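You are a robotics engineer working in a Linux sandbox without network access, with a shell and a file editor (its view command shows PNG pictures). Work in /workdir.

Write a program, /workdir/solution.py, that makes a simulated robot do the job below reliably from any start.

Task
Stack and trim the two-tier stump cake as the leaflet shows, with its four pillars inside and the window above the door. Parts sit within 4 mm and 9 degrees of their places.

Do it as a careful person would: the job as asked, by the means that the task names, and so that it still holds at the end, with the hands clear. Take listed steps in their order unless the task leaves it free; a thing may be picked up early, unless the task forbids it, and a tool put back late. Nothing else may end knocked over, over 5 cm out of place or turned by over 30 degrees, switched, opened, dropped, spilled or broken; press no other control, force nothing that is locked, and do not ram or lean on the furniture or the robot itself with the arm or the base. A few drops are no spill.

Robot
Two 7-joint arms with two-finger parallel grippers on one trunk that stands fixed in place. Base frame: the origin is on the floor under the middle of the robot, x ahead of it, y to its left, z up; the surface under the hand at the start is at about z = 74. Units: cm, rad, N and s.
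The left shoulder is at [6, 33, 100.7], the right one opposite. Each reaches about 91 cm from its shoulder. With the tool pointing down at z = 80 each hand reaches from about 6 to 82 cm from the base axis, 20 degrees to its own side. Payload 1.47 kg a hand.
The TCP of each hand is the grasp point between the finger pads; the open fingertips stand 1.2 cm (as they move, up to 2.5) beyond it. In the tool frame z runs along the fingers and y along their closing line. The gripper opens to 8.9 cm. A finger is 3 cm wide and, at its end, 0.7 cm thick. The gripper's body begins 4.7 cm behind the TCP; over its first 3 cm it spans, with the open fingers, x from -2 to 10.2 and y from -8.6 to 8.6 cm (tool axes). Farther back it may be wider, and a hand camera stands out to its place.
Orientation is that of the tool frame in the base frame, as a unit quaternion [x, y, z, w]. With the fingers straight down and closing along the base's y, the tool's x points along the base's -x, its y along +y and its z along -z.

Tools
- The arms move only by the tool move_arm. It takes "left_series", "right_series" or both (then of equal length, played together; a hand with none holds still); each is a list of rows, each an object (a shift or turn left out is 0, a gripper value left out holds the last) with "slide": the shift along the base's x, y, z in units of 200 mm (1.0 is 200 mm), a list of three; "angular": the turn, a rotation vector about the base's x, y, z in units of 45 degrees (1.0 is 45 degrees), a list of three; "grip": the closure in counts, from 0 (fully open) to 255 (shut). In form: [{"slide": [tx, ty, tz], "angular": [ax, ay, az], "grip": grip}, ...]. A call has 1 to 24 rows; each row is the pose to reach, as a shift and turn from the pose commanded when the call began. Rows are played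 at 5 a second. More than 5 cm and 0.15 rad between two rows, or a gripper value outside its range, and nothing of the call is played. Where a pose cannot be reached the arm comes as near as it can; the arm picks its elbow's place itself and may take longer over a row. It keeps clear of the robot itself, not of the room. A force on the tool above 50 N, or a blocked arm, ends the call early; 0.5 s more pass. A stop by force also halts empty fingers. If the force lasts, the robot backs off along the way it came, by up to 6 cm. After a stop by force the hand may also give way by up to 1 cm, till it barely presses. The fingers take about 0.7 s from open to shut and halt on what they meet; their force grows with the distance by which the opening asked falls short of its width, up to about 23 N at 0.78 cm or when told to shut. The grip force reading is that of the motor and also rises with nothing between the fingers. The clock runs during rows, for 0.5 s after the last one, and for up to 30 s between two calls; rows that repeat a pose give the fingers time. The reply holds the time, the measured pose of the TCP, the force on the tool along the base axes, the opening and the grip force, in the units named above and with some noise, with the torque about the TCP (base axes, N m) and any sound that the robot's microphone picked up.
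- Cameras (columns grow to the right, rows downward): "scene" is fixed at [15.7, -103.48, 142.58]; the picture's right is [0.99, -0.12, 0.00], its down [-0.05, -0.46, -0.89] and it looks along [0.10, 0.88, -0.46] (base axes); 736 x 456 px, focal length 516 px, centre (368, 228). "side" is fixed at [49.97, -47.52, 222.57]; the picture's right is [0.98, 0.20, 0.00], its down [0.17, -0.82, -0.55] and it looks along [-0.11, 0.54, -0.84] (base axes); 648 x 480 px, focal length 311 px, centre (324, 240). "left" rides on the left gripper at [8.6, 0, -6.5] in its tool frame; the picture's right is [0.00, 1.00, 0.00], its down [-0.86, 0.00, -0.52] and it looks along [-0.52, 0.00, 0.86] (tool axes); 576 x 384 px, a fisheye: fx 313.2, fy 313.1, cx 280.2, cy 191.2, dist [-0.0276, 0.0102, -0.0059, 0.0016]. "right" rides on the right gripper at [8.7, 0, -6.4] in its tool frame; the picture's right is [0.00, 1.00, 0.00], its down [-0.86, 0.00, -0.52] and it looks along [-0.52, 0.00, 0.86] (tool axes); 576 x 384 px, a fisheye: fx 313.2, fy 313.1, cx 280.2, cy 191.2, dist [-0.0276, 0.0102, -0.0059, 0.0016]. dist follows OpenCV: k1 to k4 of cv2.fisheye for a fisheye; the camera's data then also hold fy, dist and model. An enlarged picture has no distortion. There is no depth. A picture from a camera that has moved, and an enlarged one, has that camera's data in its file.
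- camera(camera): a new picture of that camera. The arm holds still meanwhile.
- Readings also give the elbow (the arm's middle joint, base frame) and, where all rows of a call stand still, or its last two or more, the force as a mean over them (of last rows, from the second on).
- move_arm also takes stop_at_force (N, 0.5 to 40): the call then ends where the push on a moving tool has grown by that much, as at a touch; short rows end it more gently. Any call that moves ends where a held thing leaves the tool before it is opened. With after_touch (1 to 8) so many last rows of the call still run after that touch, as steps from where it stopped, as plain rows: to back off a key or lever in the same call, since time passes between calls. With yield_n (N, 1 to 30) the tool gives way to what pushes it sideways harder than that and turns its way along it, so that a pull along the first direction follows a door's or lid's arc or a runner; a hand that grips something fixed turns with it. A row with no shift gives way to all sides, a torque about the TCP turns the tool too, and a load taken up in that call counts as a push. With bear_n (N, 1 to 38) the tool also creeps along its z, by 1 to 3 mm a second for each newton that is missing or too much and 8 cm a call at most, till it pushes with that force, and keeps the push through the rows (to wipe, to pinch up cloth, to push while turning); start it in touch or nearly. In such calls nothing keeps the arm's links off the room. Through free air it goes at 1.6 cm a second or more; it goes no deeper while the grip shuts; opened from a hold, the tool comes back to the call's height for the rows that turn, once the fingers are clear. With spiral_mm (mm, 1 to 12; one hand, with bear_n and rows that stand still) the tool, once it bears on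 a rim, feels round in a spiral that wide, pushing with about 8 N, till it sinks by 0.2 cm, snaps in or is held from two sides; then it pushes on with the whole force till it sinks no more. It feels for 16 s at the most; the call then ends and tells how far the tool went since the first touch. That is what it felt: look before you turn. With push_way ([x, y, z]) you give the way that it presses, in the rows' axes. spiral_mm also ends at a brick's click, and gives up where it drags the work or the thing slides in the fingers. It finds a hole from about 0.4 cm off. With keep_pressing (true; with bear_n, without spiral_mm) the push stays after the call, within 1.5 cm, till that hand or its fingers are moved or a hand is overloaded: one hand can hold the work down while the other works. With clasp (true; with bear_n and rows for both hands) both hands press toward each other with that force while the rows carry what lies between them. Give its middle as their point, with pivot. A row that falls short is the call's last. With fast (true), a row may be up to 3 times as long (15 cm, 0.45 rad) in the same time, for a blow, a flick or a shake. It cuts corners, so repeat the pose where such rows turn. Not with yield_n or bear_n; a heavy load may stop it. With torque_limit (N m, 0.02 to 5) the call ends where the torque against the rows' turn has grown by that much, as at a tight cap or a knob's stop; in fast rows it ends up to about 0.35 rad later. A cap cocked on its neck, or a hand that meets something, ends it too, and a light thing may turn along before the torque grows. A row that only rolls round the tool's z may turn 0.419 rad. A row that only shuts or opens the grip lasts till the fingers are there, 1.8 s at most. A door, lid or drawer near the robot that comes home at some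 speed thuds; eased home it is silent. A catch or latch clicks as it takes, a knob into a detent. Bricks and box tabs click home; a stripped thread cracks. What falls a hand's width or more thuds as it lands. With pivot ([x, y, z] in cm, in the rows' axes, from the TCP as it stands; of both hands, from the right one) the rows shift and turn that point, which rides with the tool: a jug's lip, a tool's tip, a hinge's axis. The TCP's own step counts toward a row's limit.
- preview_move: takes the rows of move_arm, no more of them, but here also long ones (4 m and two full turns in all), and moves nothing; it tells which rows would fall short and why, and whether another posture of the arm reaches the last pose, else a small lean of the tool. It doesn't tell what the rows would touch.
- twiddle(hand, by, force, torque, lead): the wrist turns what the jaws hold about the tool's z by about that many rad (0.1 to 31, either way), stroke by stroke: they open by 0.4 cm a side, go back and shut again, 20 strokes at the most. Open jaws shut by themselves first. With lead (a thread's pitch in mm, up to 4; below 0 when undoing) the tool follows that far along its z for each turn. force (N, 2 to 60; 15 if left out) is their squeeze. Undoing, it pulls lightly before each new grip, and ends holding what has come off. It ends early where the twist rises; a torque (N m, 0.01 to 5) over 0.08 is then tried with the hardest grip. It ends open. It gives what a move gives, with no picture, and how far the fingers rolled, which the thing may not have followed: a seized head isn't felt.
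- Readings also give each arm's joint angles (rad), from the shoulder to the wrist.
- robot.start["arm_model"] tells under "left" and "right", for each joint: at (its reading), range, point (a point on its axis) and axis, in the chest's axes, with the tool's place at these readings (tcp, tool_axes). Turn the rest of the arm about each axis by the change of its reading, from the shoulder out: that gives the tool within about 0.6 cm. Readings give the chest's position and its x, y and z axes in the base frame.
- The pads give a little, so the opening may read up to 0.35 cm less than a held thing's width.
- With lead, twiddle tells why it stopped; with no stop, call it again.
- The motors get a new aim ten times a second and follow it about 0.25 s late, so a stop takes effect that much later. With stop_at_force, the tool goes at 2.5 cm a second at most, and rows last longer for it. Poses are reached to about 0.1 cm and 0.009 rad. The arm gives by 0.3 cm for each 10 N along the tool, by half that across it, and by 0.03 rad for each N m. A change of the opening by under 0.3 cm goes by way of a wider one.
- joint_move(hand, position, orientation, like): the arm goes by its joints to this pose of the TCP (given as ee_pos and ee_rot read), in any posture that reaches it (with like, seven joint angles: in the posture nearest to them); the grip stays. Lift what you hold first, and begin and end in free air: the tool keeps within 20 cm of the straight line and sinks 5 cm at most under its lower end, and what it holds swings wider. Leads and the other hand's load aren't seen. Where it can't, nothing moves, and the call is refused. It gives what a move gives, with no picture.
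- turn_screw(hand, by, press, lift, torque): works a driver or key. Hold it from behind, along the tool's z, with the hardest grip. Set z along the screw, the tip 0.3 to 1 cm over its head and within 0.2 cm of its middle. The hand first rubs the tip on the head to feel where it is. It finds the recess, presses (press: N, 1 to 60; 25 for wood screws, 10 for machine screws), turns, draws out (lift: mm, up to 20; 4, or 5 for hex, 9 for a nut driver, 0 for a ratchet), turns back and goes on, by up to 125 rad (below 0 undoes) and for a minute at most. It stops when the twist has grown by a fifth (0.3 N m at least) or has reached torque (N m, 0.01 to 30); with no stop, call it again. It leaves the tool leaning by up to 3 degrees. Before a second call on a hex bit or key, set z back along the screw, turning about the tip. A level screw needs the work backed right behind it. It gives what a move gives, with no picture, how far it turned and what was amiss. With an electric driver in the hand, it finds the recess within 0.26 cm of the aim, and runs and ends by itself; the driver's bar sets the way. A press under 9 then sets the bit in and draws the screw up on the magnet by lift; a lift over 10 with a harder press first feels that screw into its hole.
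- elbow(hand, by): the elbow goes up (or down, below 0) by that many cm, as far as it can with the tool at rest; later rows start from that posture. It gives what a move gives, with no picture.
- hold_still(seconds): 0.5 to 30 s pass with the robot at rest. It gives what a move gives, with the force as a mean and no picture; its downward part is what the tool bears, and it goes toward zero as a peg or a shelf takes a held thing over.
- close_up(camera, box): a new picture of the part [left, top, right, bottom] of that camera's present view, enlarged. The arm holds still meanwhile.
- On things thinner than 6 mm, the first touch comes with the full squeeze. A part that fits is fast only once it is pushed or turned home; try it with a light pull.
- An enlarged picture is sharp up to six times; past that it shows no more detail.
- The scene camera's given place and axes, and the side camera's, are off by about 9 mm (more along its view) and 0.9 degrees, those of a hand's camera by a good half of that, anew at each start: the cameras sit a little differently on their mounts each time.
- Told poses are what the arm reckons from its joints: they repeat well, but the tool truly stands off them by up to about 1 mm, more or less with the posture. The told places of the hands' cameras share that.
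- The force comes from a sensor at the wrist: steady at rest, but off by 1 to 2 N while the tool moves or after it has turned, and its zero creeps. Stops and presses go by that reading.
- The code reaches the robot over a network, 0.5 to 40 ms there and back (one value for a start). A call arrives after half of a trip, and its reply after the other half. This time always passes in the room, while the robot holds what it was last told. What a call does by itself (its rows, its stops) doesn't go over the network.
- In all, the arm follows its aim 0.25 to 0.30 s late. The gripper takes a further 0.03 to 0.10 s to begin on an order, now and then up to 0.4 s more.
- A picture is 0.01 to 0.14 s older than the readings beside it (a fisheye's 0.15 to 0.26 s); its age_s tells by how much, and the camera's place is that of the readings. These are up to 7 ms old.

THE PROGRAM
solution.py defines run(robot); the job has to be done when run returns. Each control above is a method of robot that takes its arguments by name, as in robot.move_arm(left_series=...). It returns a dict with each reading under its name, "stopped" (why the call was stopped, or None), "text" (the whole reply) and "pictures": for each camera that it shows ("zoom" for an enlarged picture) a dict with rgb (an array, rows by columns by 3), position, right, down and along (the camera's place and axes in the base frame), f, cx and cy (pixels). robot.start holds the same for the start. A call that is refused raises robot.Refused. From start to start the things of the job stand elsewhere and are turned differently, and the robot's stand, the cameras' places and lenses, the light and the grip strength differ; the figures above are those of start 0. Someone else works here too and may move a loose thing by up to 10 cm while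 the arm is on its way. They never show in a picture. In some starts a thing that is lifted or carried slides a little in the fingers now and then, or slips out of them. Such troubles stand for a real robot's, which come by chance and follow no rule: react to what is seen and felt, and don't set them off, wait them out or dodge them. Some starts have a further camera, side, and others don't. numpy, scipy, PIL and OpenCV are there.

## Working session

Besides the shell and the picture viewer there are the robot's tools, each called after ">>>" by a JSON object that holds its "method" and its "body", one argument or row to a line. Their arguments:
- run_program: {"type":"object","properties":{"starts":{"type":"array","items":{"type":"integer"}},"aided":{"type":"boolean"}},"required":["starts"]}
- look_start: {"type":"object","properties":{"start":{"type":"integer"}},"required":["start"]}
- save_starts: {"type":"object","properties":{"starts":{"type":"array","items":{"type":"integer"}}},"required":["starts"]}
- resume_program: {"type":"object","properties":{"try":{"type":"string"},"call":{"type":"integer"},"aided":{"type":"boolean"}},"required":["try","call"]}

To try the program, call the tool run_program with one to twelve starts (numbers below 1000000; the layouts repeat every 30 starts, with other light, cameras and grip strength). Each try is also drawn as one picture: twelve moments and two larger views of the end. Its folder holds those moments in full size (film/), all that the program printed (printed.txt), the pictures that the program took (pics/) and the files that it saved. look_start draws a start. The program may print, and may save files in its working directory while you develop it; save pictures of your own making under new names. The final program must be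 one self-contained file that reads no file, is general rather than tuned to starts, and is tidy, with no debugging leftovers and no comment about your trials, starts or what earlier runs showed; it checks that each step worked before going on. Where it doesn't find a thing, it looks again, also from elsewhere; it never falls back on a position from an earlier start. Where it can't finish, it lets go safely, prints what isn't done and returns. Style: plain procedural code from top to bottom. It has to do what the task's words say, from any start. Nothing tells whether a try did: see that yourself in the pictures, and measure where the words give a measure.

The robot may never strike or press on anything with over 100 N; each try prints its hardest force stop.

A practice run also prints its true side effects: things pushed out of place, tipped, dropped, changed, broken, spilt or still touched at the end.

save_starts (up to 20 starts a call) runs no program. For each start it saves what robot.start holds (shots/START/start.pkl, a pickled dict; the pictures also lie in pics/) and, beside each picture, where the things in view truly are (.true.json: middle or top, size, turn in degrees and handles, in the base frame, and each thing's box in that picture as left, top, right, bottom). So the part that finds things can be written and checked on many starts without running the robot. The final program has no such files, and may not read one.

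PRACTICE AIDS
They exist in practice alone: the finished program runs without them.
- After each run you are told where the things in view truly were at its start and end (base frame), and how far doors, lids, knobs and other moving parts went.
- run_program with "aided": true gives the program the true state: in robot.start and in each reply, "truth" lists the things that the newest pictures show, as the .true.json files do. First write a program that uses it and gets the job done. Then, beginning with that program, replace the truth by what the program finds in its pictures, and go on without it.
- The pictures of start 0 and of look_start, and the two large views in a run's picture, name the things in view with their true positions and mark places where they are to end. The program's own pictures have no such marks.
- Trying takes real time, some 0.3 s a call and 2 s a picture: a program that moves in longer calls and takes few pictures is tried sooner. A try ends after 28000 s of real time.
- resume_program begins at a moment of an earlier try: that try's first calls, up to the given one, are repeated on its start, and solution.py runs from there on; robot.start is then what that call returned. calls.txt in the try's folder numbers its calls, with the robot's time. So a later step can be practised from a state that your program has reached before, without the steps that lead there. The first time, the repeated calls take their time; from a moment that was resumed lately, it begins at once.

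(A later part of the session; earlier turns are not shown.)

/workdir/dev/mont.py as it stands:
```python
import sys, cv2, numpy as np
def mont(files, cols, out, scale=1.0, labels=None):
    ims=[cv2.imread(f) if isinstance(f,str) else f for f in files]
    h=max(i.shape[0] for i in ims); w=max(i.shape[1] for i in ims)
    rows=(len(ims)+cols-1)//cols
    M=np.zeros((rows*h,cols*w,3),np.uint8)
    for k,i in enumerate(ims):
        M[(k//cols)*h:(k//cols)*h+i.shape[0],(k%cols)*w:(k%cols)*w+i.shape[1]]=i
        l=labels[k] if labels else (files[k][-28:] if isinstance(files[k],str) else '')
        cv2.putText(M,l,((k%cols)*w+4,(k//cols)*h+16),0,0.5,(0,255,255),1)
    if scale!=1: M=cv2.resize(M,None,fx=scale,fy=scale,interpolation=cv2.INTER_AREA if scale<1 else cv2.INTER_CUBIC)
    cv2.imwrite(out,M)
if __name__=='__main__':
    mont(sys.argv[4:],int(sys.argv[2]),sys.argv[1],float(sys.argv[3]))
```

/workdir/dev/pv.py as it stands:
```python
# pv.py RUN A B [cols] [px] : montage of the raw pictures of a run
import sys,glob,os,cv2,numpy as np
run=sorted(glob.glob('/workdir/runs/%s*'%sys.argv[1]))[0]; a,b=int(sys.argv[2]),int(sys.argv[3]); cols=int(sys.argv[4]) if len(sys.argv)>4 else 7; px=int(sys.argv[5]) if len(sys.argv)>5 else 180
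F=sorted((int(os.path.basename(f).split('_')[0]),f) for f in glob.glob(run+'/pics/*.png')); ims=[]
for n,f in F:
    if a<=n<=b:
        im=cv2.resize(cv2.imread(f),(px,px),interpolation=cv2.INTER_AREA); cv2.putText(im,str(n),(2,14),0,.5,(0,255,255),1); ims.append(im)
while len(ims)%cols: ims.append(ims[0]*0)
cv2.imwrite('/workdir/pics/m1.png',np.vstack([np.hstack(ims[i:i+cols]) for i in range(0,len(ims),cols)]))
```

View /workdir/pics/m1.png

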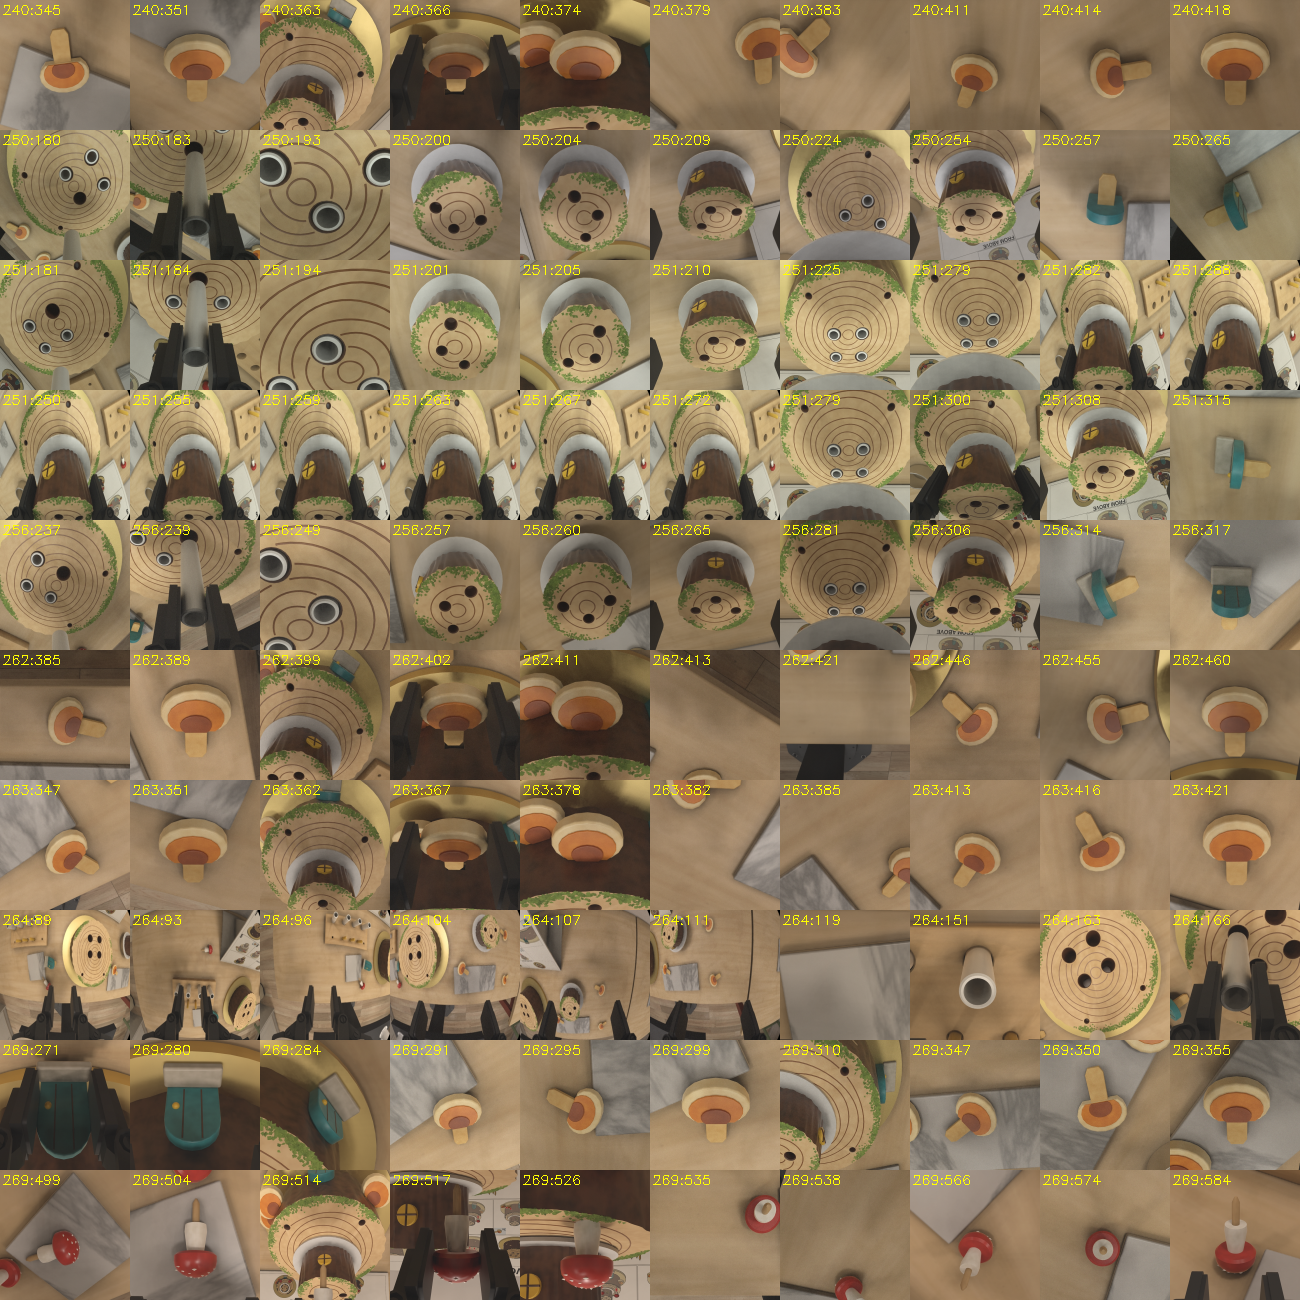

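```bash
cd /workdir && sed -n 1563,1700p solution.py; grep -n "def zoom" -A22 solution.py; awk '$1>=205 && $1<=305' runs/059_start251/calls.txt | awk '{printf "%s:%s:%s ",$1,$2,substr($4,1,5)}'
```

```text
    return False


def short_by(thing, goal):
    """How far a held part still is from its place, along the way it goes in."""
    hand, held = thing["held"]
    return (goal - tool_of(hand) @ held)[:3, 3] @ goal[:3, :3] @ WAYS[thing["kind"]][0]


def feel_in(thing, grip, goal, depth):
    """Pokes gently around a hole or slot. Each time the held part's tip is in, yields the tool's pose for home."""
    hand, (way, _, tries) = thing["held"][0], WAYS[thing["kind"]]
    way, level, tries = goal[:3, :3] @ way, thing["kind"] in TABBED, list(tries)
    while tries and holds(hand, grip) and measure_held(thing, grip):
        a, b = tries.pop(0)
        home = goal @ inv(thing["held"][1])
        end = shift(*-way * stop_short(thing, goal, home)) @ home
        if clearance(apply(end, hand_skin(opening_of(hand))), obstacles(*things_of("board"))) < -0.2:
            break
        unsure = np.array([0.0, 0, 1]) if level else np.cross(home[:3, 1], way)
        unsure /= norm(unsure)
        line = shift(*(a * unsure + b * np.cross(way, unsure))) @ home
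        if short_by(thing, goal) > depth + 1:
            slide(hand, shift(*-way * (depth + 1.1)) @ line, step=1.0)
        slide(hand, shift(*-way * (depth + 0.45)) @ line, step=0.3, guard=4)
        went = slide(hand, shift(*-way * (depth - 0.6)) @ line, step=0.08, guard=2.5)
        if (went or short_by(thing, goal) < depth - 0.45) and holds(hand, grip):
            yield line
        elif level and not b and short_by(thing, goal) < depth - 0.18:  # The tab is level with the slot, but catches a side.
            tries[:0] = [(a, aside) for aside in (0.11, -0.11, 0.2, -0.2)]
        back = max(0.5, depth + 0.7 - short_by(thing, goal))
        if not holds(hand, grip) or not slide(hand, shift(*-way * back) @ tool_of(hand), step=0.3, guard=8, settle=2):
            break


def push_home(thing, goal, line):
    """Pushes a part on till it touches home, or as far as the fingers may go, easing it where it binds."""
    hand, way = thing["held"][0], goal[:3, :3] @ WAYS[thing["kind"]][0]
    across = np.cross(line[:3, 1], way) / norm(np.cross(line[:3, 1], way))
    end = stop_short(thing, goal, line) or -0.8
    near, least = max(end, 0) + 0.45, np.inf
    for ease in (0, 0.08, -0.08, 0.16, -0.16):
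        eased = shift(*ease * across) @ line
        if ease:
            slide(hand, shift(*-way * (short_by(thing, goal) + 0.2)) @ eased)
        went = short_by(thing, goal) < near + 0.1 or slide(hand, shift(*-way * near) @ eased, step=0.25, guard=4)
        if went and slide(hand, shift(*-way * end) @ eased, step=0.08, guard=3):
            return thing["kind"] == "pillar"
        left = short_by(thing, goal) - max(end, 0)
        if left < 0.2 and (thing["kind"] not in TABBED or left < 0.03 or abs(left - least) < 0.07):  # A tab may only rub.
            return True
        least = min(least, left)
    return left < (0.5 if thing["kind"] == "tier" else 0.9)


def insert(thing, plan, base):
    """Carries a held part to the cake, measures both, and puts it in. False if it is still out."""
    hand, grip = plan["hand"], plan["grip"]
    way, depth, _ = WAYS[thing["kind"]]
    seat = inv(base["pose"]) @ plan["target"]
    for _ in range(2):
        if not holds(hand, grip) or not measure_base(base, grip, hand, base["pose"] @ seat @ grip["tool"]):
            return False
        goal = base["pose"] @ seat
        out = -goal[:3, :3] @ way
        if travel(hand, shift(*out * (depth + 1.2) + (0, 0, 0.6)) @ goal @ inv(thing["held"][1])):
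            if any(push_home(thing, goal, line) for line in feel_in(thing, grip, goal, depth)):
                return True
            if holds(hand, grip):
                slide(hand, shift(*out * (depth + 1.5 - short_by(thing, goal))) @ tool_of(hand), step=0.5, guard=8)
    return False


def set_down(thing, grip, pose, base=None):
    """Lowers a held part till it rests, at a pose or else on a free spot, and lets go."""
    hand, rack = thing["held"][0], things_of("rack")[0]
    spots = ([pose] if base is None or base is rack else []) + free_spots(thing, pose)
    spot = next((spot for spot in spots
                 if not holds(hand, grip) or travel(hand, shift(z=4) @ spot @ inv(thing["held"][1]))), None)
    if holds(hand, grip):
        line = next(feel_in(thing, grip, pose, RACK_TOP - RACK_FLOOR), None) if spot is pose and base is rack else None
        thing["base"] = None if line is None else rack
        if line is None and spot is not None and base is not rack and measure_held(thing, grip):
            line = spot @ inv(thing["held"][1])
        if line is None or slide(hand, shift(z=0.6) @ line, step=0.4, guard=3):
            slide(hand, shift(z=-30 if line is None else -2) @ tool_of(hand), step=0.2 if line is None else 0.08, guard=2.5)
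    let_go(hand, thing, grip)


def best_push(thing, points, bodies, way):
    """The (cost, length) of the push one way after which a part is gripped best and still rests safely."""
    pushes, margin = [(np.inf, 0)], min(clearance(points, bodies), 0.3) - 0.25
    for length in (3, 6, 10, 15):
        move = shift(*way * length)
        end = apply(move, points.mean(0))
        if (all_clear(between(np.eye(4), move, 1.0), points, bodies, margin) and on_table(end, 7)
                and ground_of(end[None, None] * (1, 1, 0), obstacles(thing))[0, 0, 2] > points[:, 2].min() - 3.5):
            costs = grip_costs(thing, move @ thing["pose"], grips_of(thing["kind"]), HANDS, False)
            awkward = min(15, *(cost.min() for cost in costs.values()))
            pushes.append((awkward + 0.2 * length - 2 * clearance(apply(move, points), bodies), length))
    return min(pushes)


def push_clear(thing):
    """Pushes a part that leaves the fingers no room toward free space, with the shut fingertips. False if it can't."""
    points, fingers = apply(thing["pose"], np.vstack([skin(piece, 1.0) for piece in thing["shape"]])), hand_skin(0)
    bodies, choices, moves = split_at(obstacles(thing), points[:, 2].min())[1], [], []
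    for heading in range(0, 360, 15):
        way = turn(z=heading)[:3, 0]
        cost, length = best_push(thing, points, bodies, way)
        for spin, pitch, aside in itertools.product(range(0, 360, 90), (0, 20, -20), (0, 1, -1)) if length else ():
            tool = shift(*points.mean(0)) @ turn(z=heading) @ shift(y=aside) @ aim(spin, pitch) @ shift(z=-fingertip(0))
            tool = shift(z=points[:, 2].min() + 0.3 - apply(tool, fingers)[:, 2].min()) @ tool
            while clearance(apply(tool, fingers), placed(thing["shape"], thing["pose"]), enough=0.4) < 0.4:
                tool = shift(*way * -0.4) @ tool
            move = way * (length + 0.5)
            if all_clear(between(tool, shift(*move) @ tool) + [shift(z=HOVER / 2) @ tool], fingers, bodies, 0.2):
                choices.append((cost + abs(pitch) / 20 + abs(aside) + spin % 180 / 180, shift(z=HOVER) @ tool))
                moves.append(move)
    hand = go_to_best(HANDS, choices) if choices else None
    if hand:
        above = tool_of(hand)
        move = moves[np.argmin([cost / 100 + norm(pose - above) for cost, pose in choices])]
        set_opening(hand, 0.1)
        if slide(hand, shift(z=-HOVER) @ above, step=0.3, guard=3) or slide(hand, shift(z=0.2) @ tool_of(hand)):
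            start = tool_of(hand)
            slide(hand, shift(*move) @ start, step=0.4, guard=4)
            thing["pose"] = shift(*(tool_of(hand) - start)[:3, 3]) @ thing["pose"]
            slide(hand, shift(*move * -0.4 / norm(move)) @ tool_of(hand))
        slide(hand, shift(z=HOVER) @ tool_of(hand), step=1.5)
    return bool(hand)


def seated(thing, goal, slack):
    """Whether a part is within slack of its place ("home"), short of it ("partly") or elsewhere (None).

    The cake stops it from going deeper and a slot holds a tab from the sides, so what the pictures
    show in those ways counts less. They are also given more slack once it was pushed home again.
683:def zoom(hand, points):
684-    """An enlarged picture of some points, or a plain one if they don't fit into it."""
685-    view = dict(state["first"][hand], pose=tool_of(hand) @ LENS @ state["mount"][hand])
686-    size = np.array(view["rgb"].shape[1::-1])
687-    pixels = project(view, points).clip(0, size)
688-    side = max(96, np.ptp(pixels, axis=0).max() + 24)
689-    if side > size[1] - 20:
690-        return snap(hand)
691-    corner = ((pixels.min(0) + pixels.max(0) - side) / 2).clip(0, size - side)
692-    reply = call("close_up", camera=hand, box=[int(v) for v in np.r_[corner, corner + side]])
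693-    return read_picture(hand, reply["pictures"]["zoom"])
694-
695-
696-def corners_of(shape, pose, spread=0.0):
697-    corners = apply(pose, np.vstack([piece["corners"] for piece in shape]))
698-    return (corners[:, None] + box(*[(-spread, spread)] * 2, (0,))).reshape(-1, 3) if spread else corners
699-
700-
701-def viewpoint(target, distance, heading, pitch, roll=0.0, off=19.0):
702-    """The tool pose that shows a point from a distance, off degrees from the way the fingers point."""
703-    sight = np.array([-math.sin(math.radians(off)), 0, math.cos(math.radians(off))])
704-    return shift(*target) @ aim(heading, pitch, roll) @ shift(*(-distance * sight - LENS[:3, 3]))
705-
205:313.2:camer 206:314.6:move_ 207:316.4:move_ 208:317.7:move_ 209:317.7:camer 210:318.9:move_ 211:321.5:move_ 212:323.0:move_ 213:323.0:camer 214:324.3:move_ 215:325.3:move_ 216:326.6:move_ 217:326.6:camer 218:328.1:move_ 219:330.5:move_ 220:332.0:move_ 221:332.0:camer 222:333.3:move_ 223:334.8:move_ 224:336.1:move_ 225:336.1:camer 226:337.6:move_ 227:339.4:move_ 228:340.7:move_ 229:340.7:camer 230:342.1:move_ 231:343.8:move_ 232:345.1:move_ 233:345.1:camer 234:346.6:move_ 235:347.9:move_ 236:349.2:move_ 237:349.2:camer 238:350.7:move_ 239:352.6:move_ 240:353.9:move_ 241:354.8:move_ 242:357.6:move_ 243:358.7:move_ 244:358.7:close 245:361.2:move_ 246:362.4:move_ 247:362.4:camer 248:363.5:move_ 249:364.6:move_ 250:366.6:move_ 251:368.1:move_ 252:368.1:camer 253:369.4:move_ 254:370.8:move_ 255:372.1:move_ 256:372.1:camer 257:373.4:move_ 258:376.9:move_ 259:378.6:move_ 260:378.6:camer 261:379.8:move_ 262:382.0:move_ 263:383.3:move_ 264:383.3:close 265:384.6:move_ 266:387.8:move_ 267:389.7:move_ 268:390.8:move_ 269:392.3:move_ 270:394.2:move_ 271:394.2:close 272:395.6:joint 273:397.5:joint 274:399.6:joint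 275:400.9:move_ 276:402.6:joint 277:403.7:move_ 278:403.7:close 279:406.9:joint 280:408.0:move_ 281:408.0:close 282:411.6:joint 283:412.7:move_ 284:413.8:move_ 285:413.8:close 286:414.8:move_ 287:417.4:move_ 288:419.7:move_ 289:421.3:move_ 290:423.0:move_ 291:423.9:move_ 292:430.4:move_ 293:432.1:move_ 294:434.6:move_ 295:434.6:close 296:436.0:move_ 297:438.1:move_ 298:440.2:move_ 299:440.2:close 300:441.0:move_ 301:442.2:move_ 302:445.5:move_ 303:447.6:move_ 304:449.7:move_ 305:450.8:move_ 
```

```bash
cd /workdir && python3 dev/pv.py 059_start251 225 308 6 230
```

```text
(no output)
```

View /workdir/pics/m1.png

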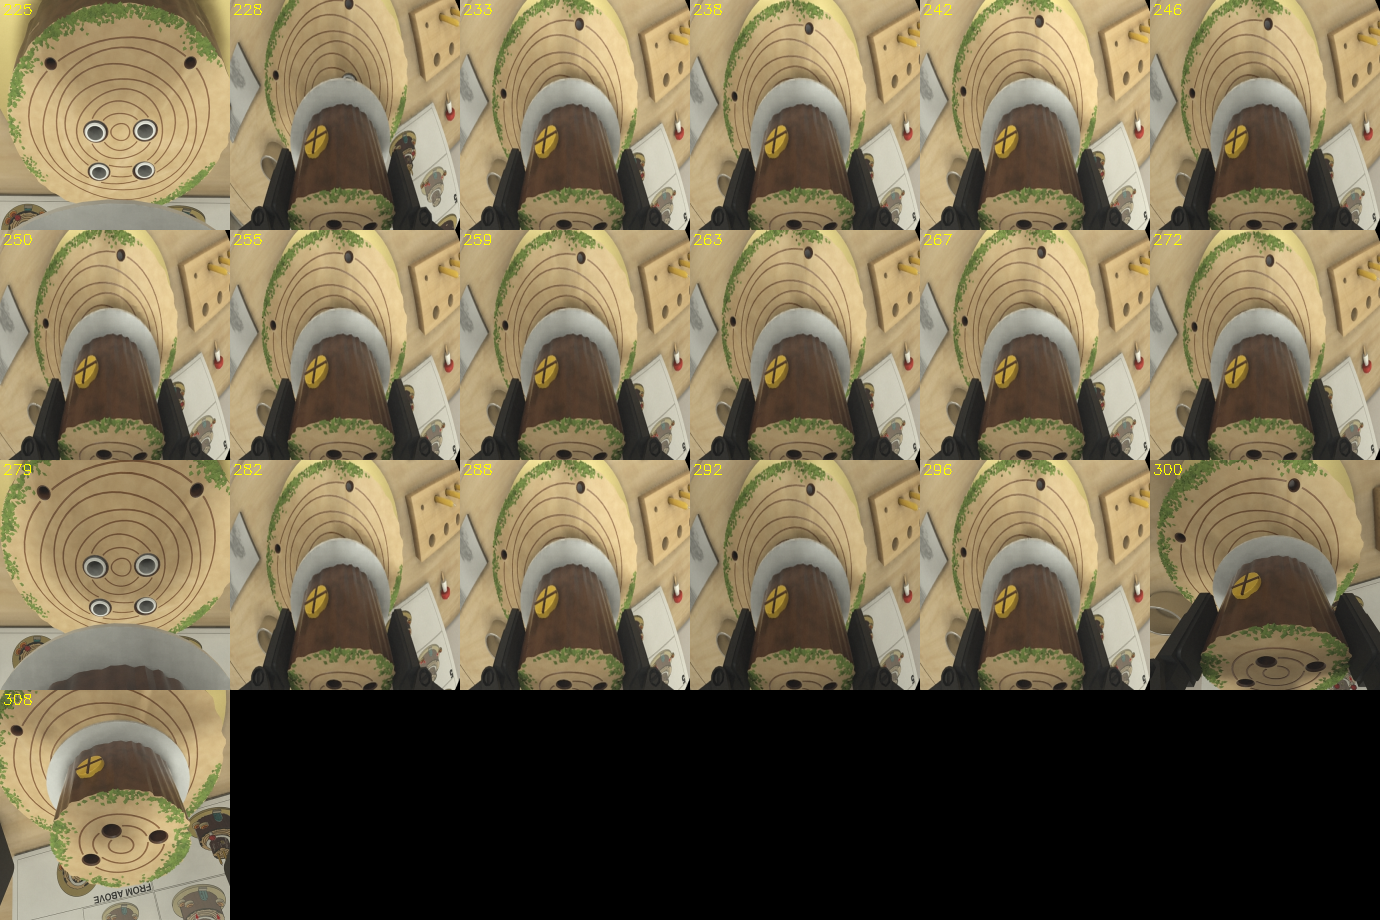

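```bash
cd /workdir && awk '$1>=180 && $1<=206' runs/059_start251/calls.txt | awk '{printf "%s:%s:%s ",$1,$2,substr($4,1,5)}'; cat > solution.py <<'E'
import pickle
def run(robot):
    out = [robot.start]
    for hand in ('left', 'right'):
        r = robot.camera(camera=hand); out.append(r)
        T = r['truth']; T = T['things'] if isinstance(T, dict) else T
        print(hand, r[hand + '_ee_pos'], r[hand + '_ee_rot'], r[hand + '_opening'], r[hand + '_grip_force'])
        print([{k: v for k, v in t.items() if k not in ('box', 'boxes')} for t in T if 'tier' in t['name']])
    pickle.dump(out, open('held.pkl', 'wb'))
E
sed -n 1,60p dev/dl.py | cut -c1-200
```

```text
180:274.4:close 181:275.5:move_ 182:278.0:move_ 183:280.1:move_ 184:281.9:move_ 185:283.3:move_ 186:284.4:move_ 187:288.6:move_ 188:290.2:move_ 189:291.9:move_ 190:292.8:move_ 191:297.2:move_ 192:298.3:move_ 193:298.3:close 194:301.2:move_ 195:302.4:move_ 196:302.4:camer 197:303.7:move_ 198:304.8:move_ 199:307.8:move_ 200:309.5:move_ 201:309.5:camer 202:310.9:move_ 203:311.8:move_ 204:313.2:move_ 205:313.2:camer 206:314.6:move_ """offline helpers: loads the src pieces into this namespace"""
import glob,json,pickle,os,sys,time
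_d=os.path.dirname(os.path.abspath(__file__))
for _f in sorted(glob.glob(_d+'/src/*.py')): exec(compile(open(_f).read(),_f,'exec'))
from mont import mont
np.set_printoptions(precision=3,suppress=True,linewidth=160)
def reset():
    state.update({'bias':{h:np.zeros(7) for h in HANDS},'mount':{h:np.eye(4) for h in HANDS},'table':74.0,'table tint':{},'fisheye':{}})
def load_start(n):
    reset(); s=pickle.load(open(f'/workdir/shots/{n}/start.pkl','rb')); out={}
    state['readings']=dict(s); state['arm']={h:read_arm(s,h) for h in HANDS}
    for h in HANDS:
        out[h]=read_picture(h,s['pictures'][h]); state['table tint'][h]=table_tint(out[h])
    return s,out
def load_png(f,hand,opening=8.88):
    d=json.load(open(f[:-4]+'.json')); d['rgb']=cv2.imread(f)[...,::-1]
    p=read_picture(hand,d,np.eye(4),opening); return read_picture(hand,d,p['told']@inv(LENS),opening)
def draw(pic,shape,pose,others=(),im=None,reach=0.12):
    im=np.ascontiguousarray(pic['rgb'][...,::-1].clip(0,255).astype(np.uint8)) if im is None else im
    e=find_edges(pic,shape,pose,list(others),reach)
    if e:
        w=apply(pose,e['points'])
        for u,r,k in zip(project(pic,w),misfit(e,w),e['worth']):
            cv2.circle(im,tuple(np.round(u*4).astype(int)),6 if pic['dist'] is None else 2,(0,255,0) if abs(r)<.07 and k>.12 else (255,0,255),-1,cv2.LINE_AA,2)
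    return im

def load_fits(run):
    """recorded fit inputs of a run, with their pictures"""
    run=sorted(glob.glob('/workdir/runs/%s*'%run))[0]
    calls,start=pickle.load(open(run+'/calls.pkl','rb'))
    files=dict(zip([k+1 for k,c in enumerate(calls) if c[0] in('camera','close_up') and not isinstance(c[2],tuple)],sorted((f for f in glob.glob(run+'/pics/*.png') if '/000_' not in f),key=lambda f:in
    fits=pickle.load(open(run+('/fits.pkl' if os.path.exists(run+'/fits.pkl') else '/replay/fits.pkl'),'rb'))
    for f in fits:
        for p in f['pics']: p['file']=files.get(p['n'])
    return fits
def wake(f):
    state['table tint']=f['tint']
    for p in f['pics']:
        p['rgb']=cv2.GaussianBlur(np.asarray(cv2.imread(p['file'])[...,::-1],np.float32),(0,0),0.6 if p['dist'] is not None else 1.0)
    f['shape']=SHAPES[f['kind']] if isinstance(f['kind'],str) else f['kind']
    return f
def six(D): return np.r_[D[:3,3].round(2),turn_of(D).round(1)]

def load_pics(run):
    """all pictures of a run by call number (rgb loaded by pic(n))"""
    run=sorted(glob.glob('/workdir/runs/%s*'%run))[0]
    calls,start=pickle.load(open(run+'/calls.pkl','rb'))
    files=dict(zip([k+1 for k,c in enumerate(calls) if c[0] in('camera','close_up') and not isinstance(c[2],tuple)],sorted((f for f in glob.glob(run+'/pics/*.png') if '/000_' not in f),key=lambda f:in
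    d=pickle.load(open(run+('/pics.pkl' if os.path.exists(run+'/pics.pkl') else '/replay/pics.pkl'),'rb'))
    state.update({'table tint':d['tint'],'mount':d['mount'],'offset':d.get('offset'),'bias':d.get('bias',{h:np.zeros(7) for h in HANDS}),'table':d['table']})
    P={p['n']:p for p in d['pics'] if p['n']}
    def pic(n):
        p=P[n]; p['file']=files[n]
        if 'rgb' not in p: p['rgb']=cv2.GaussianBlur(np.asarray(cv2.imread(p['file'])[...,::-1],np.float32),(0,0),0.6 if p['dist'] is not None else 1.0)
        t=calls[n-1][2].get('truth'); p['truth']=t['things'] if isinstance(t,dict) else t
        return p
    return pic,sorted(P),calls
def wire(p,shape,pose,others=(),gamma=0.7):
    im=cv2.imread(p['file']); im=(255*(im/im.max())**gamma).astype(np.uint8)
    return draw(p,shape,pose,others,im)
```

>>> {"method": "resume_program", "body": {
  "try": "059_start251",
  "call": 209,
  "aided": true
}}

```text
start 251: the program crashed; ended at 318 s after 1 calls; force stops 0; side effects: stump tier is still touched; picture: runs/061_start251/film.png
truly, at the start (base frame, cm): large stump tier middle [58.4, 6.2, 79.1], turned -88.0 degrees; cake pillar middle [65.8, 41.5, 79.1], turned -90.0 degrees; cake pillar middle [65.8, 36.3, 79.1], turned -90.0 degrees; cake pillar middle [65.9, 31.1, 79.1], turned -90.0 degrees; cake pillar middle [65.9, 25.9, 79.1], turned -90.0 degrees; small stump tier middle [64.5, -18.2, 80.6], turned -72.0 degrees; beeswax candle middle [60.2, 36.7, 78.2], turned -90.0 degrees; beeswax candle middle [60.2, 32.7, 78.2], turned -90.0 degrees; beeswax candle middle [60.3, 28.7, 78.2], turned -90.0 degrees; marzipan toadstool middle [39.2, 26.9, 75.0], turned -145.0 degrees; marzipan toadstool middle [78.0, 31.1, 75.0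], turned 96.0 degrees; marzipan shelf fungus middle [39.0, 15.8, 74.7], turned -40.0 degrees; marzipan shelf fungus middle [41.9, -41.6, 74.7], turned 71.0 degrees; marzipan shelf fungus middle [46.7, -26.8, 75.5], turned -20.0 degrees; marzipan fairy door middle [48.4, 40.8, 76.6], turned 84.0 degrees; marble marzipan board middle [47.9, -23.1, 74.4], turned -85.0 degrees
truly, at the end (base frame, cm): large stump tier middle [58.4, 6.2, 79.1], turned -88.0 degrees; cake pillar middle [62.3, 8.5, 79.8], turned -111.0 degrees; cake pillar middle [62.7, 4.2, 79.8], turned -134.0 degrees; cake pillar middle [58.2, 8.3, 79.8], turned -33.0 degrees; cake pillar middle [58.4, 4.1, 79.8], turned -109.0 degrees; small stump tier middle [60.9, 6.0, 88.6], turned -93.0 degrees; beeswax candle middle [60.2, 36.7, 78.2], turned -90.0 degrees; beeswax candle middle [60.3, 32.7, 78.2], turned -90.0 degrees; beeswax candle middle [60.3, 28.7, 78.2], turned -90.0 degrees; marzipan toadstool middle [39.2, 26.9, 75.0], turned -145.0 degrees; marzipan toadstool middle [78.0, 31.1, 75.0], turned 96.0 degrees; marzipan shelf fungus middle [39.0, 15.8, 74.7], turned -40.0 degrees; marzipan shelf fungus middle [41.9, -41.6, 74.7], turned 71.0 degrees; marzipan shelf fungus middle [46.7, -26.8, 75.5], turned -20.0 degrees; marzipan fairy door middle [48.4, 40.8, 76.6], turned 84.0 degrees; stump cake leaflet middle [84.0, 4.1, 87.3], turned -90.0 degrees
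Traceback (most recent call last):
  File "solution.py", line 7, in run
    print(hand, r[hand + '_ee_pos'], r[hand + '_ee_rot'], r[hand + '_opening'], r[hand + '_grip_force'])
                ~^^^^^^^^^^^^^^^^^^
KeyError: 'left_ee_pos'
```

```bash
cd /workdir && cp dev/old/final_1910.py solution.py
```

```text
(no output)
```

```bash
cd /workdir && cat > solution.py <<'E'
import pickle
def run(robot):
    r = robot.hold_still(seconds=0.5); c = robot.camera(camera='right')
    T = c['truth']; T = T['things'] if isinstance(T, dict) else T
    print(r['right_ee_pos'], r['right_ee_rot'], r['right_opening'], r['right_grip_force'])
    print([{k: v for k, v in t.items() if k not in ('box', 'boxes')} for t in T if 'tier' in t['name']])
    pickle.dump((r, c), open('held.pkl', 'wb'))
E
grep -n "^def fit" -A48 dev/src/b_vision.py | head -120; grep -n "^def best_fit" -A14 dev/src/*.py; grep -n "^def measure_anew" -A32 dev/src/d_find.py
```

```text
158:def fit(pics, shape, pose, sigma, others=(), reach=0.6, axes=None):
159-    """Moves a pose till the shape's outline lies on the pictures' edges.
160-
161-    sigma tells how far the pose may be off along and about the given axes (else its own).
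162-    Returns the pose and the share of the visible outline that has an edge.
163-    """
164-    axes = pose if axes is None else axes
165-    start, six, stiff = inv(axes) @ pose, np.zeros(6), 1 / np.array(sigma, float) ** 2
166-    reaches = [max(0.12, reach * 0.68 ** k) for k in range(math.ceil(math.log(reach / 0.12) / 0.385) + 2)]
167-    for reach in reaches:
168-        seen = [edges for pic in pics if (edges := find_edges(pic, shape, pose, list(others), reach))]
169-        if not seen:
170-            return pose, 0.0
171-        trust = min(1, 30 / sum(len(edges["points"]) for edges in seen)) / (0.02 + 0.15 * reach) ** 2
172-        for _ in range(4):
173-            normal, push = np.diag(stiff), -stiff * six
174-            for edges in seen:
175-                world = apply(pose, edges["points"])
176-                error = misfit(edges, world)
177-                slope = np.stack([misfit(edges, world + 0.01 * axis) - error for axis in axes[:3, :3].T], 1) / 0.01
178-                rows = np.hstack([slope, np.radians(np.cross(apply(inv(axes), world) - six[:3], slope))])
179-                weight = trust * edges["worth"] / (1 + (error / (0.3 * reach)) ** 2)
180-                normal += rows.T @ (rows * weight[:, None])
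181-                push -= rows.T @ (error * weight)
182-            step = np.linalg.solve(normal, push)
183-            six = np.r_[six[:3] + step[:3], turn_of(turn(*step[3:]) @ turn(*six[3:]))]
184-            pose = axes @ motion(six) @ start
185-    good = np.concatenate([(abs(misfit(e, apply(pose, e["points"]))) < 0.07) * np.minimum(1, e["worth"] / 0.25)
186-                           for e in seen])
187-    return pose, good.sum() / max(len(good), 20)
188-
189-
190-def best_fit(pics, shape, pose, sigma, others, axes, starts):
191-    """Fits from the given pose and, if that is poor or turns it much, from some (shift, turn) starts around it."""
192-    fits = []
193-    for start in [np.zeros(6)] + starts:
194-        found, support = fit(pics, shape, axes @ motion(start) @ inv(axes) @ pose, sigma, others, 0.6, axes)
195-        worth = support - max(0, norm(turn_of(found @ inv(pose))) - 6) / 50
196-        fits.append((worth - (0.08 if fits else 0), found, support))
197-        if fits[0][0] >= 0.85:
198-            break
199-    return max(fits, key=lambda entry: entry[0])[1:]
200-
201-
202-def colour_match(pics, shape, pose, others=(), around=None):
203-    """Overlap, from 0 to 1, of the pixels that have the shape's colours and those that should."""
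204-    corners = apply(pose, np.vstack([piece["corners"] for piece in shape]))
205-    both = either = 1e-6
206-    for pic in pics:
dev/src/b_vision.py:190:def best_fit(pics, shape, pose, sigma, others, axes, starts):
dev/src/b_vision.py-191-    """Fits from the given pose and, if that is poor or turns it much, from some (shift, turn) starts around it."""
dev/src/b_vision.py-192-    fits = []
dev/src/b_vision.py-193-    for start in [np.zeros(6)] + starts:
dev/src/b_vision.py-194-        found, support = fit(pics, shape, axes @ motion(start) @ inv(axes) @ pose, sigma, others, 0.6, axes)
dev/src/b_vision.py-195-        worth = support - max(0, norm(turn_of(found @ inv(pose))) - 6) / 50
dev/src/b_vision.py-196-        fits.append((worth - (0.08 if fits else 0), found, support))
dev/src/b_vision.py-197-        if fits[0][0] >= 0.85:
dev/src/b_vision.py-198-            break
dev/src/b_vision.py-199-    return max(fits, key=lambda entry: entry[0])[1:]
dev/src/b_vision.py-200-
dev/src/b_vision.py-201-
dev/src/b_vision.py-202-def colour_match(pics, shape, pose, others=(), around=None):
dev/src/b_vision.py-203-    """Overlap, from 0 to 1, of the pixels that have the shape's colours and those that should."""
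dev/src/b_vision.py-204-    corners = apply(pose, np.vstack([piece["corners"] for piece in shape]))
```

>>> {"method": "resume_program", "body": {
  "try": "059_start251",
  "call": 209,
  "aided": true
}}

```text
start 251: the program ran to its end; ended at 319 s after 2 calls; force stops 0; side effects: stump tier is still touched; picture: runs/062_start251/film.png
truly, at the start (base frame, cm): large stump tier middle [58.4, 6.2, 79.1], turned -88.0 degrees; cake pillar middle [65.8, 41.5, 79.1], turned -90.0 degrees; cake pillar middle [65.8, 36.3, 79.1], turned -90.0 degrees; cake pillar middle [65.9, 31.1, 79.1], turned -90.0 degrees; cake pillar middle [65.9, 25.9, 79.1], turned -90.0 degrees; small stump tier middle [64.5, -18.2, 80.6], turned -72.0 degrees; beeswax candle middle [60.2, 36.7, 78.2], turned -90.0 degrees; beeswax candle middle [60.2, 32.7, 78.2], turned -90.0 degrees; beeswax candle middle [60.3, 28.7, 78.2], turned -90.0 degrees; marzipan toadstool middle [39.2, 26.9, 75.0], turned -145.0 degrees; marzipan toadstool middle [78.0, 31.1, 75.0], turned 96.0 degrees; marzipan shelf fungus middle [39.0, 15.8, 74.7], turned -40.0 degrees; marzipan shelf fungus middle [41.9, -41.6, 74.7], turned 71.0 degrees; marzipan shelf fungus middle [46.7, -26.8, 75.5], turned -20.0 degrees; marzipan fairy door middle [48.4, 40.8, 76.6], turned 84.0 degrees; marble marzipan board middle [47.9, -23.1, 74.4], turned -85.0 degrees
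truly, at the end (base frame, cm): large stump tier middle [58.4, 6.2, 79.1], turned -88.0 degrees; small stump tier middle [60.9, 6.0, 88.6], turned -93.0 degrees; beeswax candle middle [60.2, 36.7, 78.2], turned -90.0 degrees; beeswax candle middle [60.3, 32.7, 78.2], turned -90.0 degrees; beeswax candle middle [60.3, 28.7, 78.2], turned -90.0 degrees; marzipan toadstool middle [39.2, 26.9, 75.0], turned -145.0 degrees; marzipan toadstool middle [78.0, 31.1, 75.0], turned 96.0 degrees; marzipan shelf fungus middle [39.0, 15.8, 74.7], turned -40.0 degrees; marzipan shelf fungus middle [41.9, -41.6, 74.7], turned 71.0 degrees; marzipan shelf fungus middle [46.7, -26.8, 75.5], turned -20.0 degrees; marzipan fairy door middle [48.4, 40.8, 76.6], turned 84.0 degrees; stump cake leaflet middle [84.0, 4.1, 87.3], turned -90.0 degrees; pastry ring middle [65.4, -18.4, 76.0], turned -79.0 degrees; marble door board middle [48.2, 30.0, 74.4], turned -90.0 degrees; pillar block middle [63.0, 33.7, 75.4], turned -90.0 degrees; marble marzipan board middle [47.9, -23.1, 74.4], turned -85.0 degrees
[59.5, 6.83, 90.59] [0.238, 0.97, 0.012, -0.045] 8.36 15.9
[{'name': 'large stump tier', 'centre': [58.4, 6.2, 79.1], 'size': [26.0, 26.0, 10.2], 'yaw': -88.0, 'tilt': 0, 'foot_top_z': [74.0, 84.2]}, {'name': 'small stump tier', 'centre': [60.9, 6.0, 88.6], 'size': [12.0, 12.0, 7.3], 'yaw': -93.0, 'tilt': 6, 'foot_top_z': [84.2, 93.0]}]
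```

```bash
cd /workdir && cp dev/old/final_1910.py solution.py
```

```text
(no output)
```

```bash
cd /workdir && cat dev/x_door.py; cat dev/build.sh; sed 's/door/tier/g' dev/x_door.py > dev/x_tier.py; dev/build.sh /workdir/dev/x_tier.py; tail -12 solution.py
```

```text
_fp1=fit_part
def fit_part(k,b,s):
    return False if k=='fungus' else _fp1(k,b,s)
#!/bin/bash
cd /workdir/dev
if [ "$1" = final ]; then cat src/*.py > ../solution.py; else cat src/*.py wrap.py $1 > ../solution.py; fi
python3 -m py_compile ../solution.py && wc -l ../solution.py
1965 ../solution.py
def run(robot):
    try: _run0(robot)
    except BaseException: _log(_tb.format_exc()); print(_tb.format_exc()[-700:])
    open(_OUT+'/log.txt','w').write('\n'.join(_L['lines'])+'\n')
    _pk.dump((_L['calls'],robot.start),open(_OUT+'/calls.pkl','wb'))
    _pk.dump(_L['fits'],open(_OUT+'/fits.pkl','wb'))
    _pk.dump(dict(pics=[_slim(p) for p in _L['pics']],tint=state['table tint'],mount=state['mount'],bias=state['bias'],table=state['table']),open(_OUT+'/pics.pkl','wb'))
    bad=[l[11:].strip()[:60] for l in _L['lines'] if any(w in l for w in('FAIL','FALSE','REFUSED','NONE','False','SOUND'))]
    print('calls',_L['n'],'sim %.0f real %.0f robot %.0f'%(state['readings']['time_s'],_tm.time()-_L['t0'],_L['treal']),'flags',len(bad),bad[:4])
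_fp1=fit_part
def fit_part(k,b,s):
    return False if k=='fungus' else _fp1(k,b,s)
```

>>> {"method": "run_program", "body": {
  "starts": [251,250,256,264],
  "aided": true
}}

```text
start 251: the program ran to its end; ended at 386 s after 247 calls; force stops 0; side effects: none; picture: runs/063_start251/film.png
truly, at the start (base frame, cm): large stump tier middle [58.4, 6.2, 79.1], turned -88.0 degrees; cake pillar middle [65.8, 41.5, 79.1], turned -90.0 degrees; cake pillar middle [65.8, 36.3, 79.1], turned -90.0 degrees; cake pillar middle [65.9, 31.1, 79.1], turned -90.0 degrees; cake pillar middle [65.9, 25.9, 79.1], turned -90.0 degrees; small stump tier middle [64.5, -18.2, 80.6], turned -72.0 degrees; beeswax candle middle [60.2, 36.7, 78.2], turned -90.0 degrees; beeswax candle middle [60.2, 32.7, 78.2], turned -90.0 degrees; beeswax candle middle [60.3, 28.7, 78.2], turned -90.0 degrees; marzipan toadstool middle [39.2, 26.9, 75.0], turned -145.0 degrees; marzipan toadstool middle [78.0, 31.1, 75.0], turned 96.0 degrees; marzipan shelf fungus middle [39.0, 15.8, 74.7], turned -40.0 degrees; marzipan shelf fungus middle [41.9, -41.6, 74.7], turned 71.0 degrees; marzipan shelf fungus middle [46.7, -26.8, 75.5], turned -20.0 degrees; marzipan fairy door middle [48.4, 40.8, 76.6], turned 84.0 degrees; marble marzipan board middle [47.9, -23.1, 74.4], turned -85.0 degrees
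truly, at the end (base frame, cm): large stump tier middle [58.4, 6.2, 79.1], turned -88.0 degrees; cake pillar middle [62.4, 8.5, 79.8], turned -119.0 degrees; cake pillar middle [62.6, 4.3, 79.8], turned -103.0 degrees; cake pillar middle [58.2, 8.3, 79.8], turned -97.0 degrees; cake pillar middle [58.4, 4.2, 79.8], turned -21.0 degrees; small stump tier middle [60.4, 6.3, 87.0], turned -88.0 degrees; beeswax candle middle [60.2, 36.7, 78.2], turned -90.0 degrees; beeswax candle middle [60.2, 32.7, 78.2], turned -90.0 degrees; beeswax candle middle [60.3, 28.7, 78.2], turned -90.0 degrees; marzipan toadstool middle [39.2, 26.9, 75.0], turned -145.0 degrees; marzipan toadstool middle [78.0, 31.1, 75.0], turned 96.0 degrees; marzipan shelf fungus middle [39.0, 15.8, 74.7], turned -40.0 degrees; marzipan shelf fungus middle [41.9, -41.6, 74.7], turned 71.0 degrees; marzipan shelf fungus middle [46.7, -26.8, 75.5], turned -20.0 degrees; marzipan fairy door middle [49.1, 5.9, 77.8], turned -88.0 degrees
Not done: fungus, fungus, fungus, toadstool, toadstool, candle, candle, candle
calls 247 sim 386 real 335 robot 282 flags 0 []

start 250: the program ran to its end; ended at 401 s after 254 calls; force stops 0; side effects: none; picture: runs/063_start250/film.png
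truly, at the start (base frame, cm): large stump tier middle [47.4, 4.5, 79.1], turned -89.0 degrees; cake pillar middle [53.2, 41.8, 79.1], turned -84.0 degrees; cake pillar middle [53.8, 36.7, 79.1], turned -84.0 degrees; cake pillar middle [54.3, 31.5, 79.1], turned -84.0 degrees; cake pillar middle [54.8, 26.3, 79.1], turned -84.0 degrees; small stump tier middle [53.9, -18.8, 80.6], turned -77.0 degrees; beeswax candle middle [48.1, 36.5, 78.2], turned -84.0 degrees; beeswax candle middle [48.5, 32.5, 78.2], turned -84.0 degrees; beeswax candle middle [48.9, 28.5, 78.2], turned -84.0 degrees; marzipan toadstool middle [33.9, 42.1, 75.0], turned -129.0 degrees; marzipan toadstool middle [62.6, 34.9, 75.0], turned -163.0 degrees; marzipan shelf fungus middle [29.0, -0.1, 74.7], turned 27.0 degrees; marzipan shelf fungus middle [29.4, -12.0, 75.1], turned -166.0 degrees; marzipan shelf fungus middle [36.3, -29.6, 75.5], turned 44.0 degrees; marzipan fairy door middle [32.4, 22.6, 76.6], turned 85.0 degrees; pillar block middle [51.2, 33.8, 75.4], turned -84.0 degrees
truly, at the end (base frame, cm): large stump tier middle [47.4, 4.5, 79.1], turned -89.0 degrees; cake pillar middle [51.4, 6.7, 79.8], turned -118.0 degrees; cake pillar middle [51.5, 2.4, 79.8], turned -152.0 degrees; cake pillar middle [47.2, 6.6, 79.8], turned -164.0 degrees; cake pillar middle [47.3, 2.4, 79.8], turned -178.0 degrees; small stump tier middle [49.3, 4.5, 87.0], turned -88.0 degrees; beeswax candle middle [48.1, 36.5, 78.2], turned -84.0 degrees; beeswax candle middle [48.5, 32.5, 78.2], turned -84.0 degrees; beeswax candle middle [48.9, 28.5, 78.2], turned -84.0 degrees; marzipan toadstool middle [33.9, 42.1, 75.0], turned -129.0 degrees; marzipan toadstool middle [62.6, 34.9, 75.0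], turned -163.0 degrees; marzipan shelf fungus middle [29.0, -0.1, 74.7], turned 27.0 degrees; marzipan shelf fungus middle [29.4, -12.0, 75.1], turned -166.0 degrees; marzipan shelf fungus middle [36.3, -29.6, 75.5], turned 44.0 degrees; marzipan fairy door middle [37.9, 4.3, 77.8], turned -90.0 degrees; marble door board middle [38.2, 30.0, 74.4], turned -90.0 degrees
Not done: fungus, fungus, fungus, toadstool, toadstool, candle, candle, candle
calls 254 sim 401 real 352 robot 300 flags 0 []

start 256: the program ran to its end; ended at 420 s after 262 calls; force stops 0; side effects: none; picture: runs/063_start256/film.png
truly, at the start (base frame, cm): large stump tier middle [59.8, 8.6, 79.1], turned -88.0 degrees; cake pillar middle [65.5, 47.4, 79.1], turned -93.0 degrees; cake pillar middle [65.3, 42.2, 79.1], turned -93.0 degrees; cake pillar middle [65.0, 37.0, 79.1], turned -93.0 degrees; cake pillar middle [64.8, 31.8, 79.1], turned -93.0 degrees; small stump tier middle [63.9, -22.5, 80.6], turned -112.0 degrees; beeswax candle middle [59.7, 42.9, 78.2], turned -93.0 degrees; beeswax candle middle [59.5, 38.9, 78.2], turned -93.0 degrees; beeswax candle middle [59.3, 34.9, 78.2], turned -93.0 degrees; marzipan toadstool middle [79.1, 38.1, 75.0], turned 112.0 degrees; marzipan toadstool middle [41.2, 23.6, 75.0], turned 87.0 degrees; marzipan shelf fungus middle [42.4, -36.1, 74.7], turned 29.0 degrees; marzipan shelf fungus middle [43.8, -22.5, 75.5], turned 25.0 degrees; marzipan shelf fungus middle [39.0, 0.7, 74.7], turned 127.0 degrees; marzipan fairy door middle [47.7, 34.1, 77.4], turned -153.0 degrees; marble door board middle [48.0, 38.5, 74.4], turned -102.0 degrees
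truly, at the end (base frame, cm): large stump tier middle [59.8, 8.6, 79.1], turned -88.0 degrees; cake pillar middle [63.9, 10.8, 79.8], turned -110.0 degrees; cake pillar middle [64.1, 6.8, 79.8], turned 70.0 degrees; cake pillar middle [59.6, 10.7, 79.8], turned -106.0 degrees; cake pillar middle [59.8, 6.5, 79.8], turned -118.0 degrees; small stump tier middle [61.9, 8.7, 87.0], turned -88.0 degrees; beeswax candle middle [59.7, 42.9, 78.2], turned -93.0 degrees; beeswax candle middle [59.5, 38.9, 78.2], turned -93.0 degrees; beeswax candle middle [59.3, 34.9, 78.2], turned -93.0 degrees; marzipan toadstool middle [79.1, 38.1, 75.0], turned 112.0 degrees; marzipan toadstool middle [41.2, 23.6, 75.0], turned 87.0 degrees; marzipan shelf fungus middle [42.4, -36.1, 74.7], turned 29.0 degrees; marzipan shelf fungus middle [43.8, -22.5, 75.5], turned 25.0 degrees; marzipan shelf fungus middle [39.0, 0.7, 74.7], turned 127.0 degrees; marzipan fairy door middle [50.5, 8.2, 77.8], turned -88.0 degrees; marble door board middle [48.0, 38.5, 74.4], turned -102.0 degrees
Not done: fungus, fungus, fungus, toadstool, toadstool, candle, candle, candle
calls 262 sim 420 real 368 robot 316 flags 0 []

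start 264: the program ran to its end; ended at 535 s after 318 calls; force stops 0; side effects: none; picture: runs/063_start264/film.png
truly, at the start (base frame, cm): large stump tier middle [60.8, -5.6, 79.1], turned -88.0 degrees; cake pillar middle [70.8, 34.1, 79.1], turned -92.0 degrees; cake pillar middle [70.6, 28.9, 79.1], turned -92.0 degrees; cake pillar middle [70.5, 23.7, 79.1], turned -92.0 degrees; cake pillar middle [70.3, 18.5, 79.1], turned -92.0 degrees; small stump tier middle [67.1, -35.1, 80.6], turned -82.0 degrees; beeswax candle middle [65.1, 29.4, 78.2], turned -92.0 degrees; beeswax candle middle [64.9, 25.4, 78.2], turned -92.0 degrees; beeswax candle middle [64.8, 21.4, 78.2], turned -92.0 degrees; marzipan toadstool middle [83.1, 20.1, 75.0], turned 6.0 degrees; marzipan toadstool middle [49.3, 16.1, 75.4], turned -45.0 degrees; marzipan shelf fungus middle [54.6, -25.8, 75.5], turned 153.0 degrees; marzipan shelf fungus middle [69.3, -50.0, 74.7], turned -20.0 degrees; marzipan shelf fungus middle [51.0, -53.9, 74.7], turned -151.0 degrees; marzipan fairy door middle [56.5, 12.7, 75.9], turned 170.0 degrees
truly, at the end (base frame, cm): large stump tier middle [60.8, -5.6, 79.1], turned -88.0 degrees; cake pillar middle [60.7, -3.5, 79.8], turned 157.0 degrees; cake pillar middle [60.8, -7.7, 79.8], turned 3.0 degrees; cake pillar middle [64.9, -3.4, 79.8], turned -118.0 degrees; cake pillar middle [65.0, -7.6, 79.8], turned -93.0 degrees; small stump tier middle [62.8, -5.5, 87.0], turned -88.0 degrees; beeswax candle middle [65.1, 29.4, 78.2], turned -92.0 degrees; beeswax candle middle [64.9, 25.4, 78.2], turned -92.0 degrees; beeswax candle middle [64.8, 21.4, 78.2], turned -92.0 degrees; marzipan toadstool middle [83.1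, 20.1, 75.0], turned 6.0 degrees; marzipan toadstool middle [49.3, 16.1, 75.4], turned -45.0 degrees; marzipan shelf fungus middle [54.6, -25.8, 75.5], turned 153.0 degrees; marzipan shelf fungus middle [69.3, -50.0, 74.7], turned -20.0 degrees; marzipan shelf fungus middle [51.0, -53.9, 74.7], turned -151.0 degrees; marzipan fairy door middle [51.5, -6.1, 77.8], turned -88.0 degrees; marble marzipan board middle [51.0, -33.2, 74.4], turned -87.0 degrees
Not done: fungus, fungus, fungus, toadstool, toadstool, candle, candle, candle
calls 318 sim 535 real 486 robot 391 flags 2 ['grasp -> False open 2.97 gf 0.0 at [58.89, 17.07, 74.43] h86', 'grasp -> False open 2.97 gf 0.0 at [59.29, 22.09, 74.43] h88']
```

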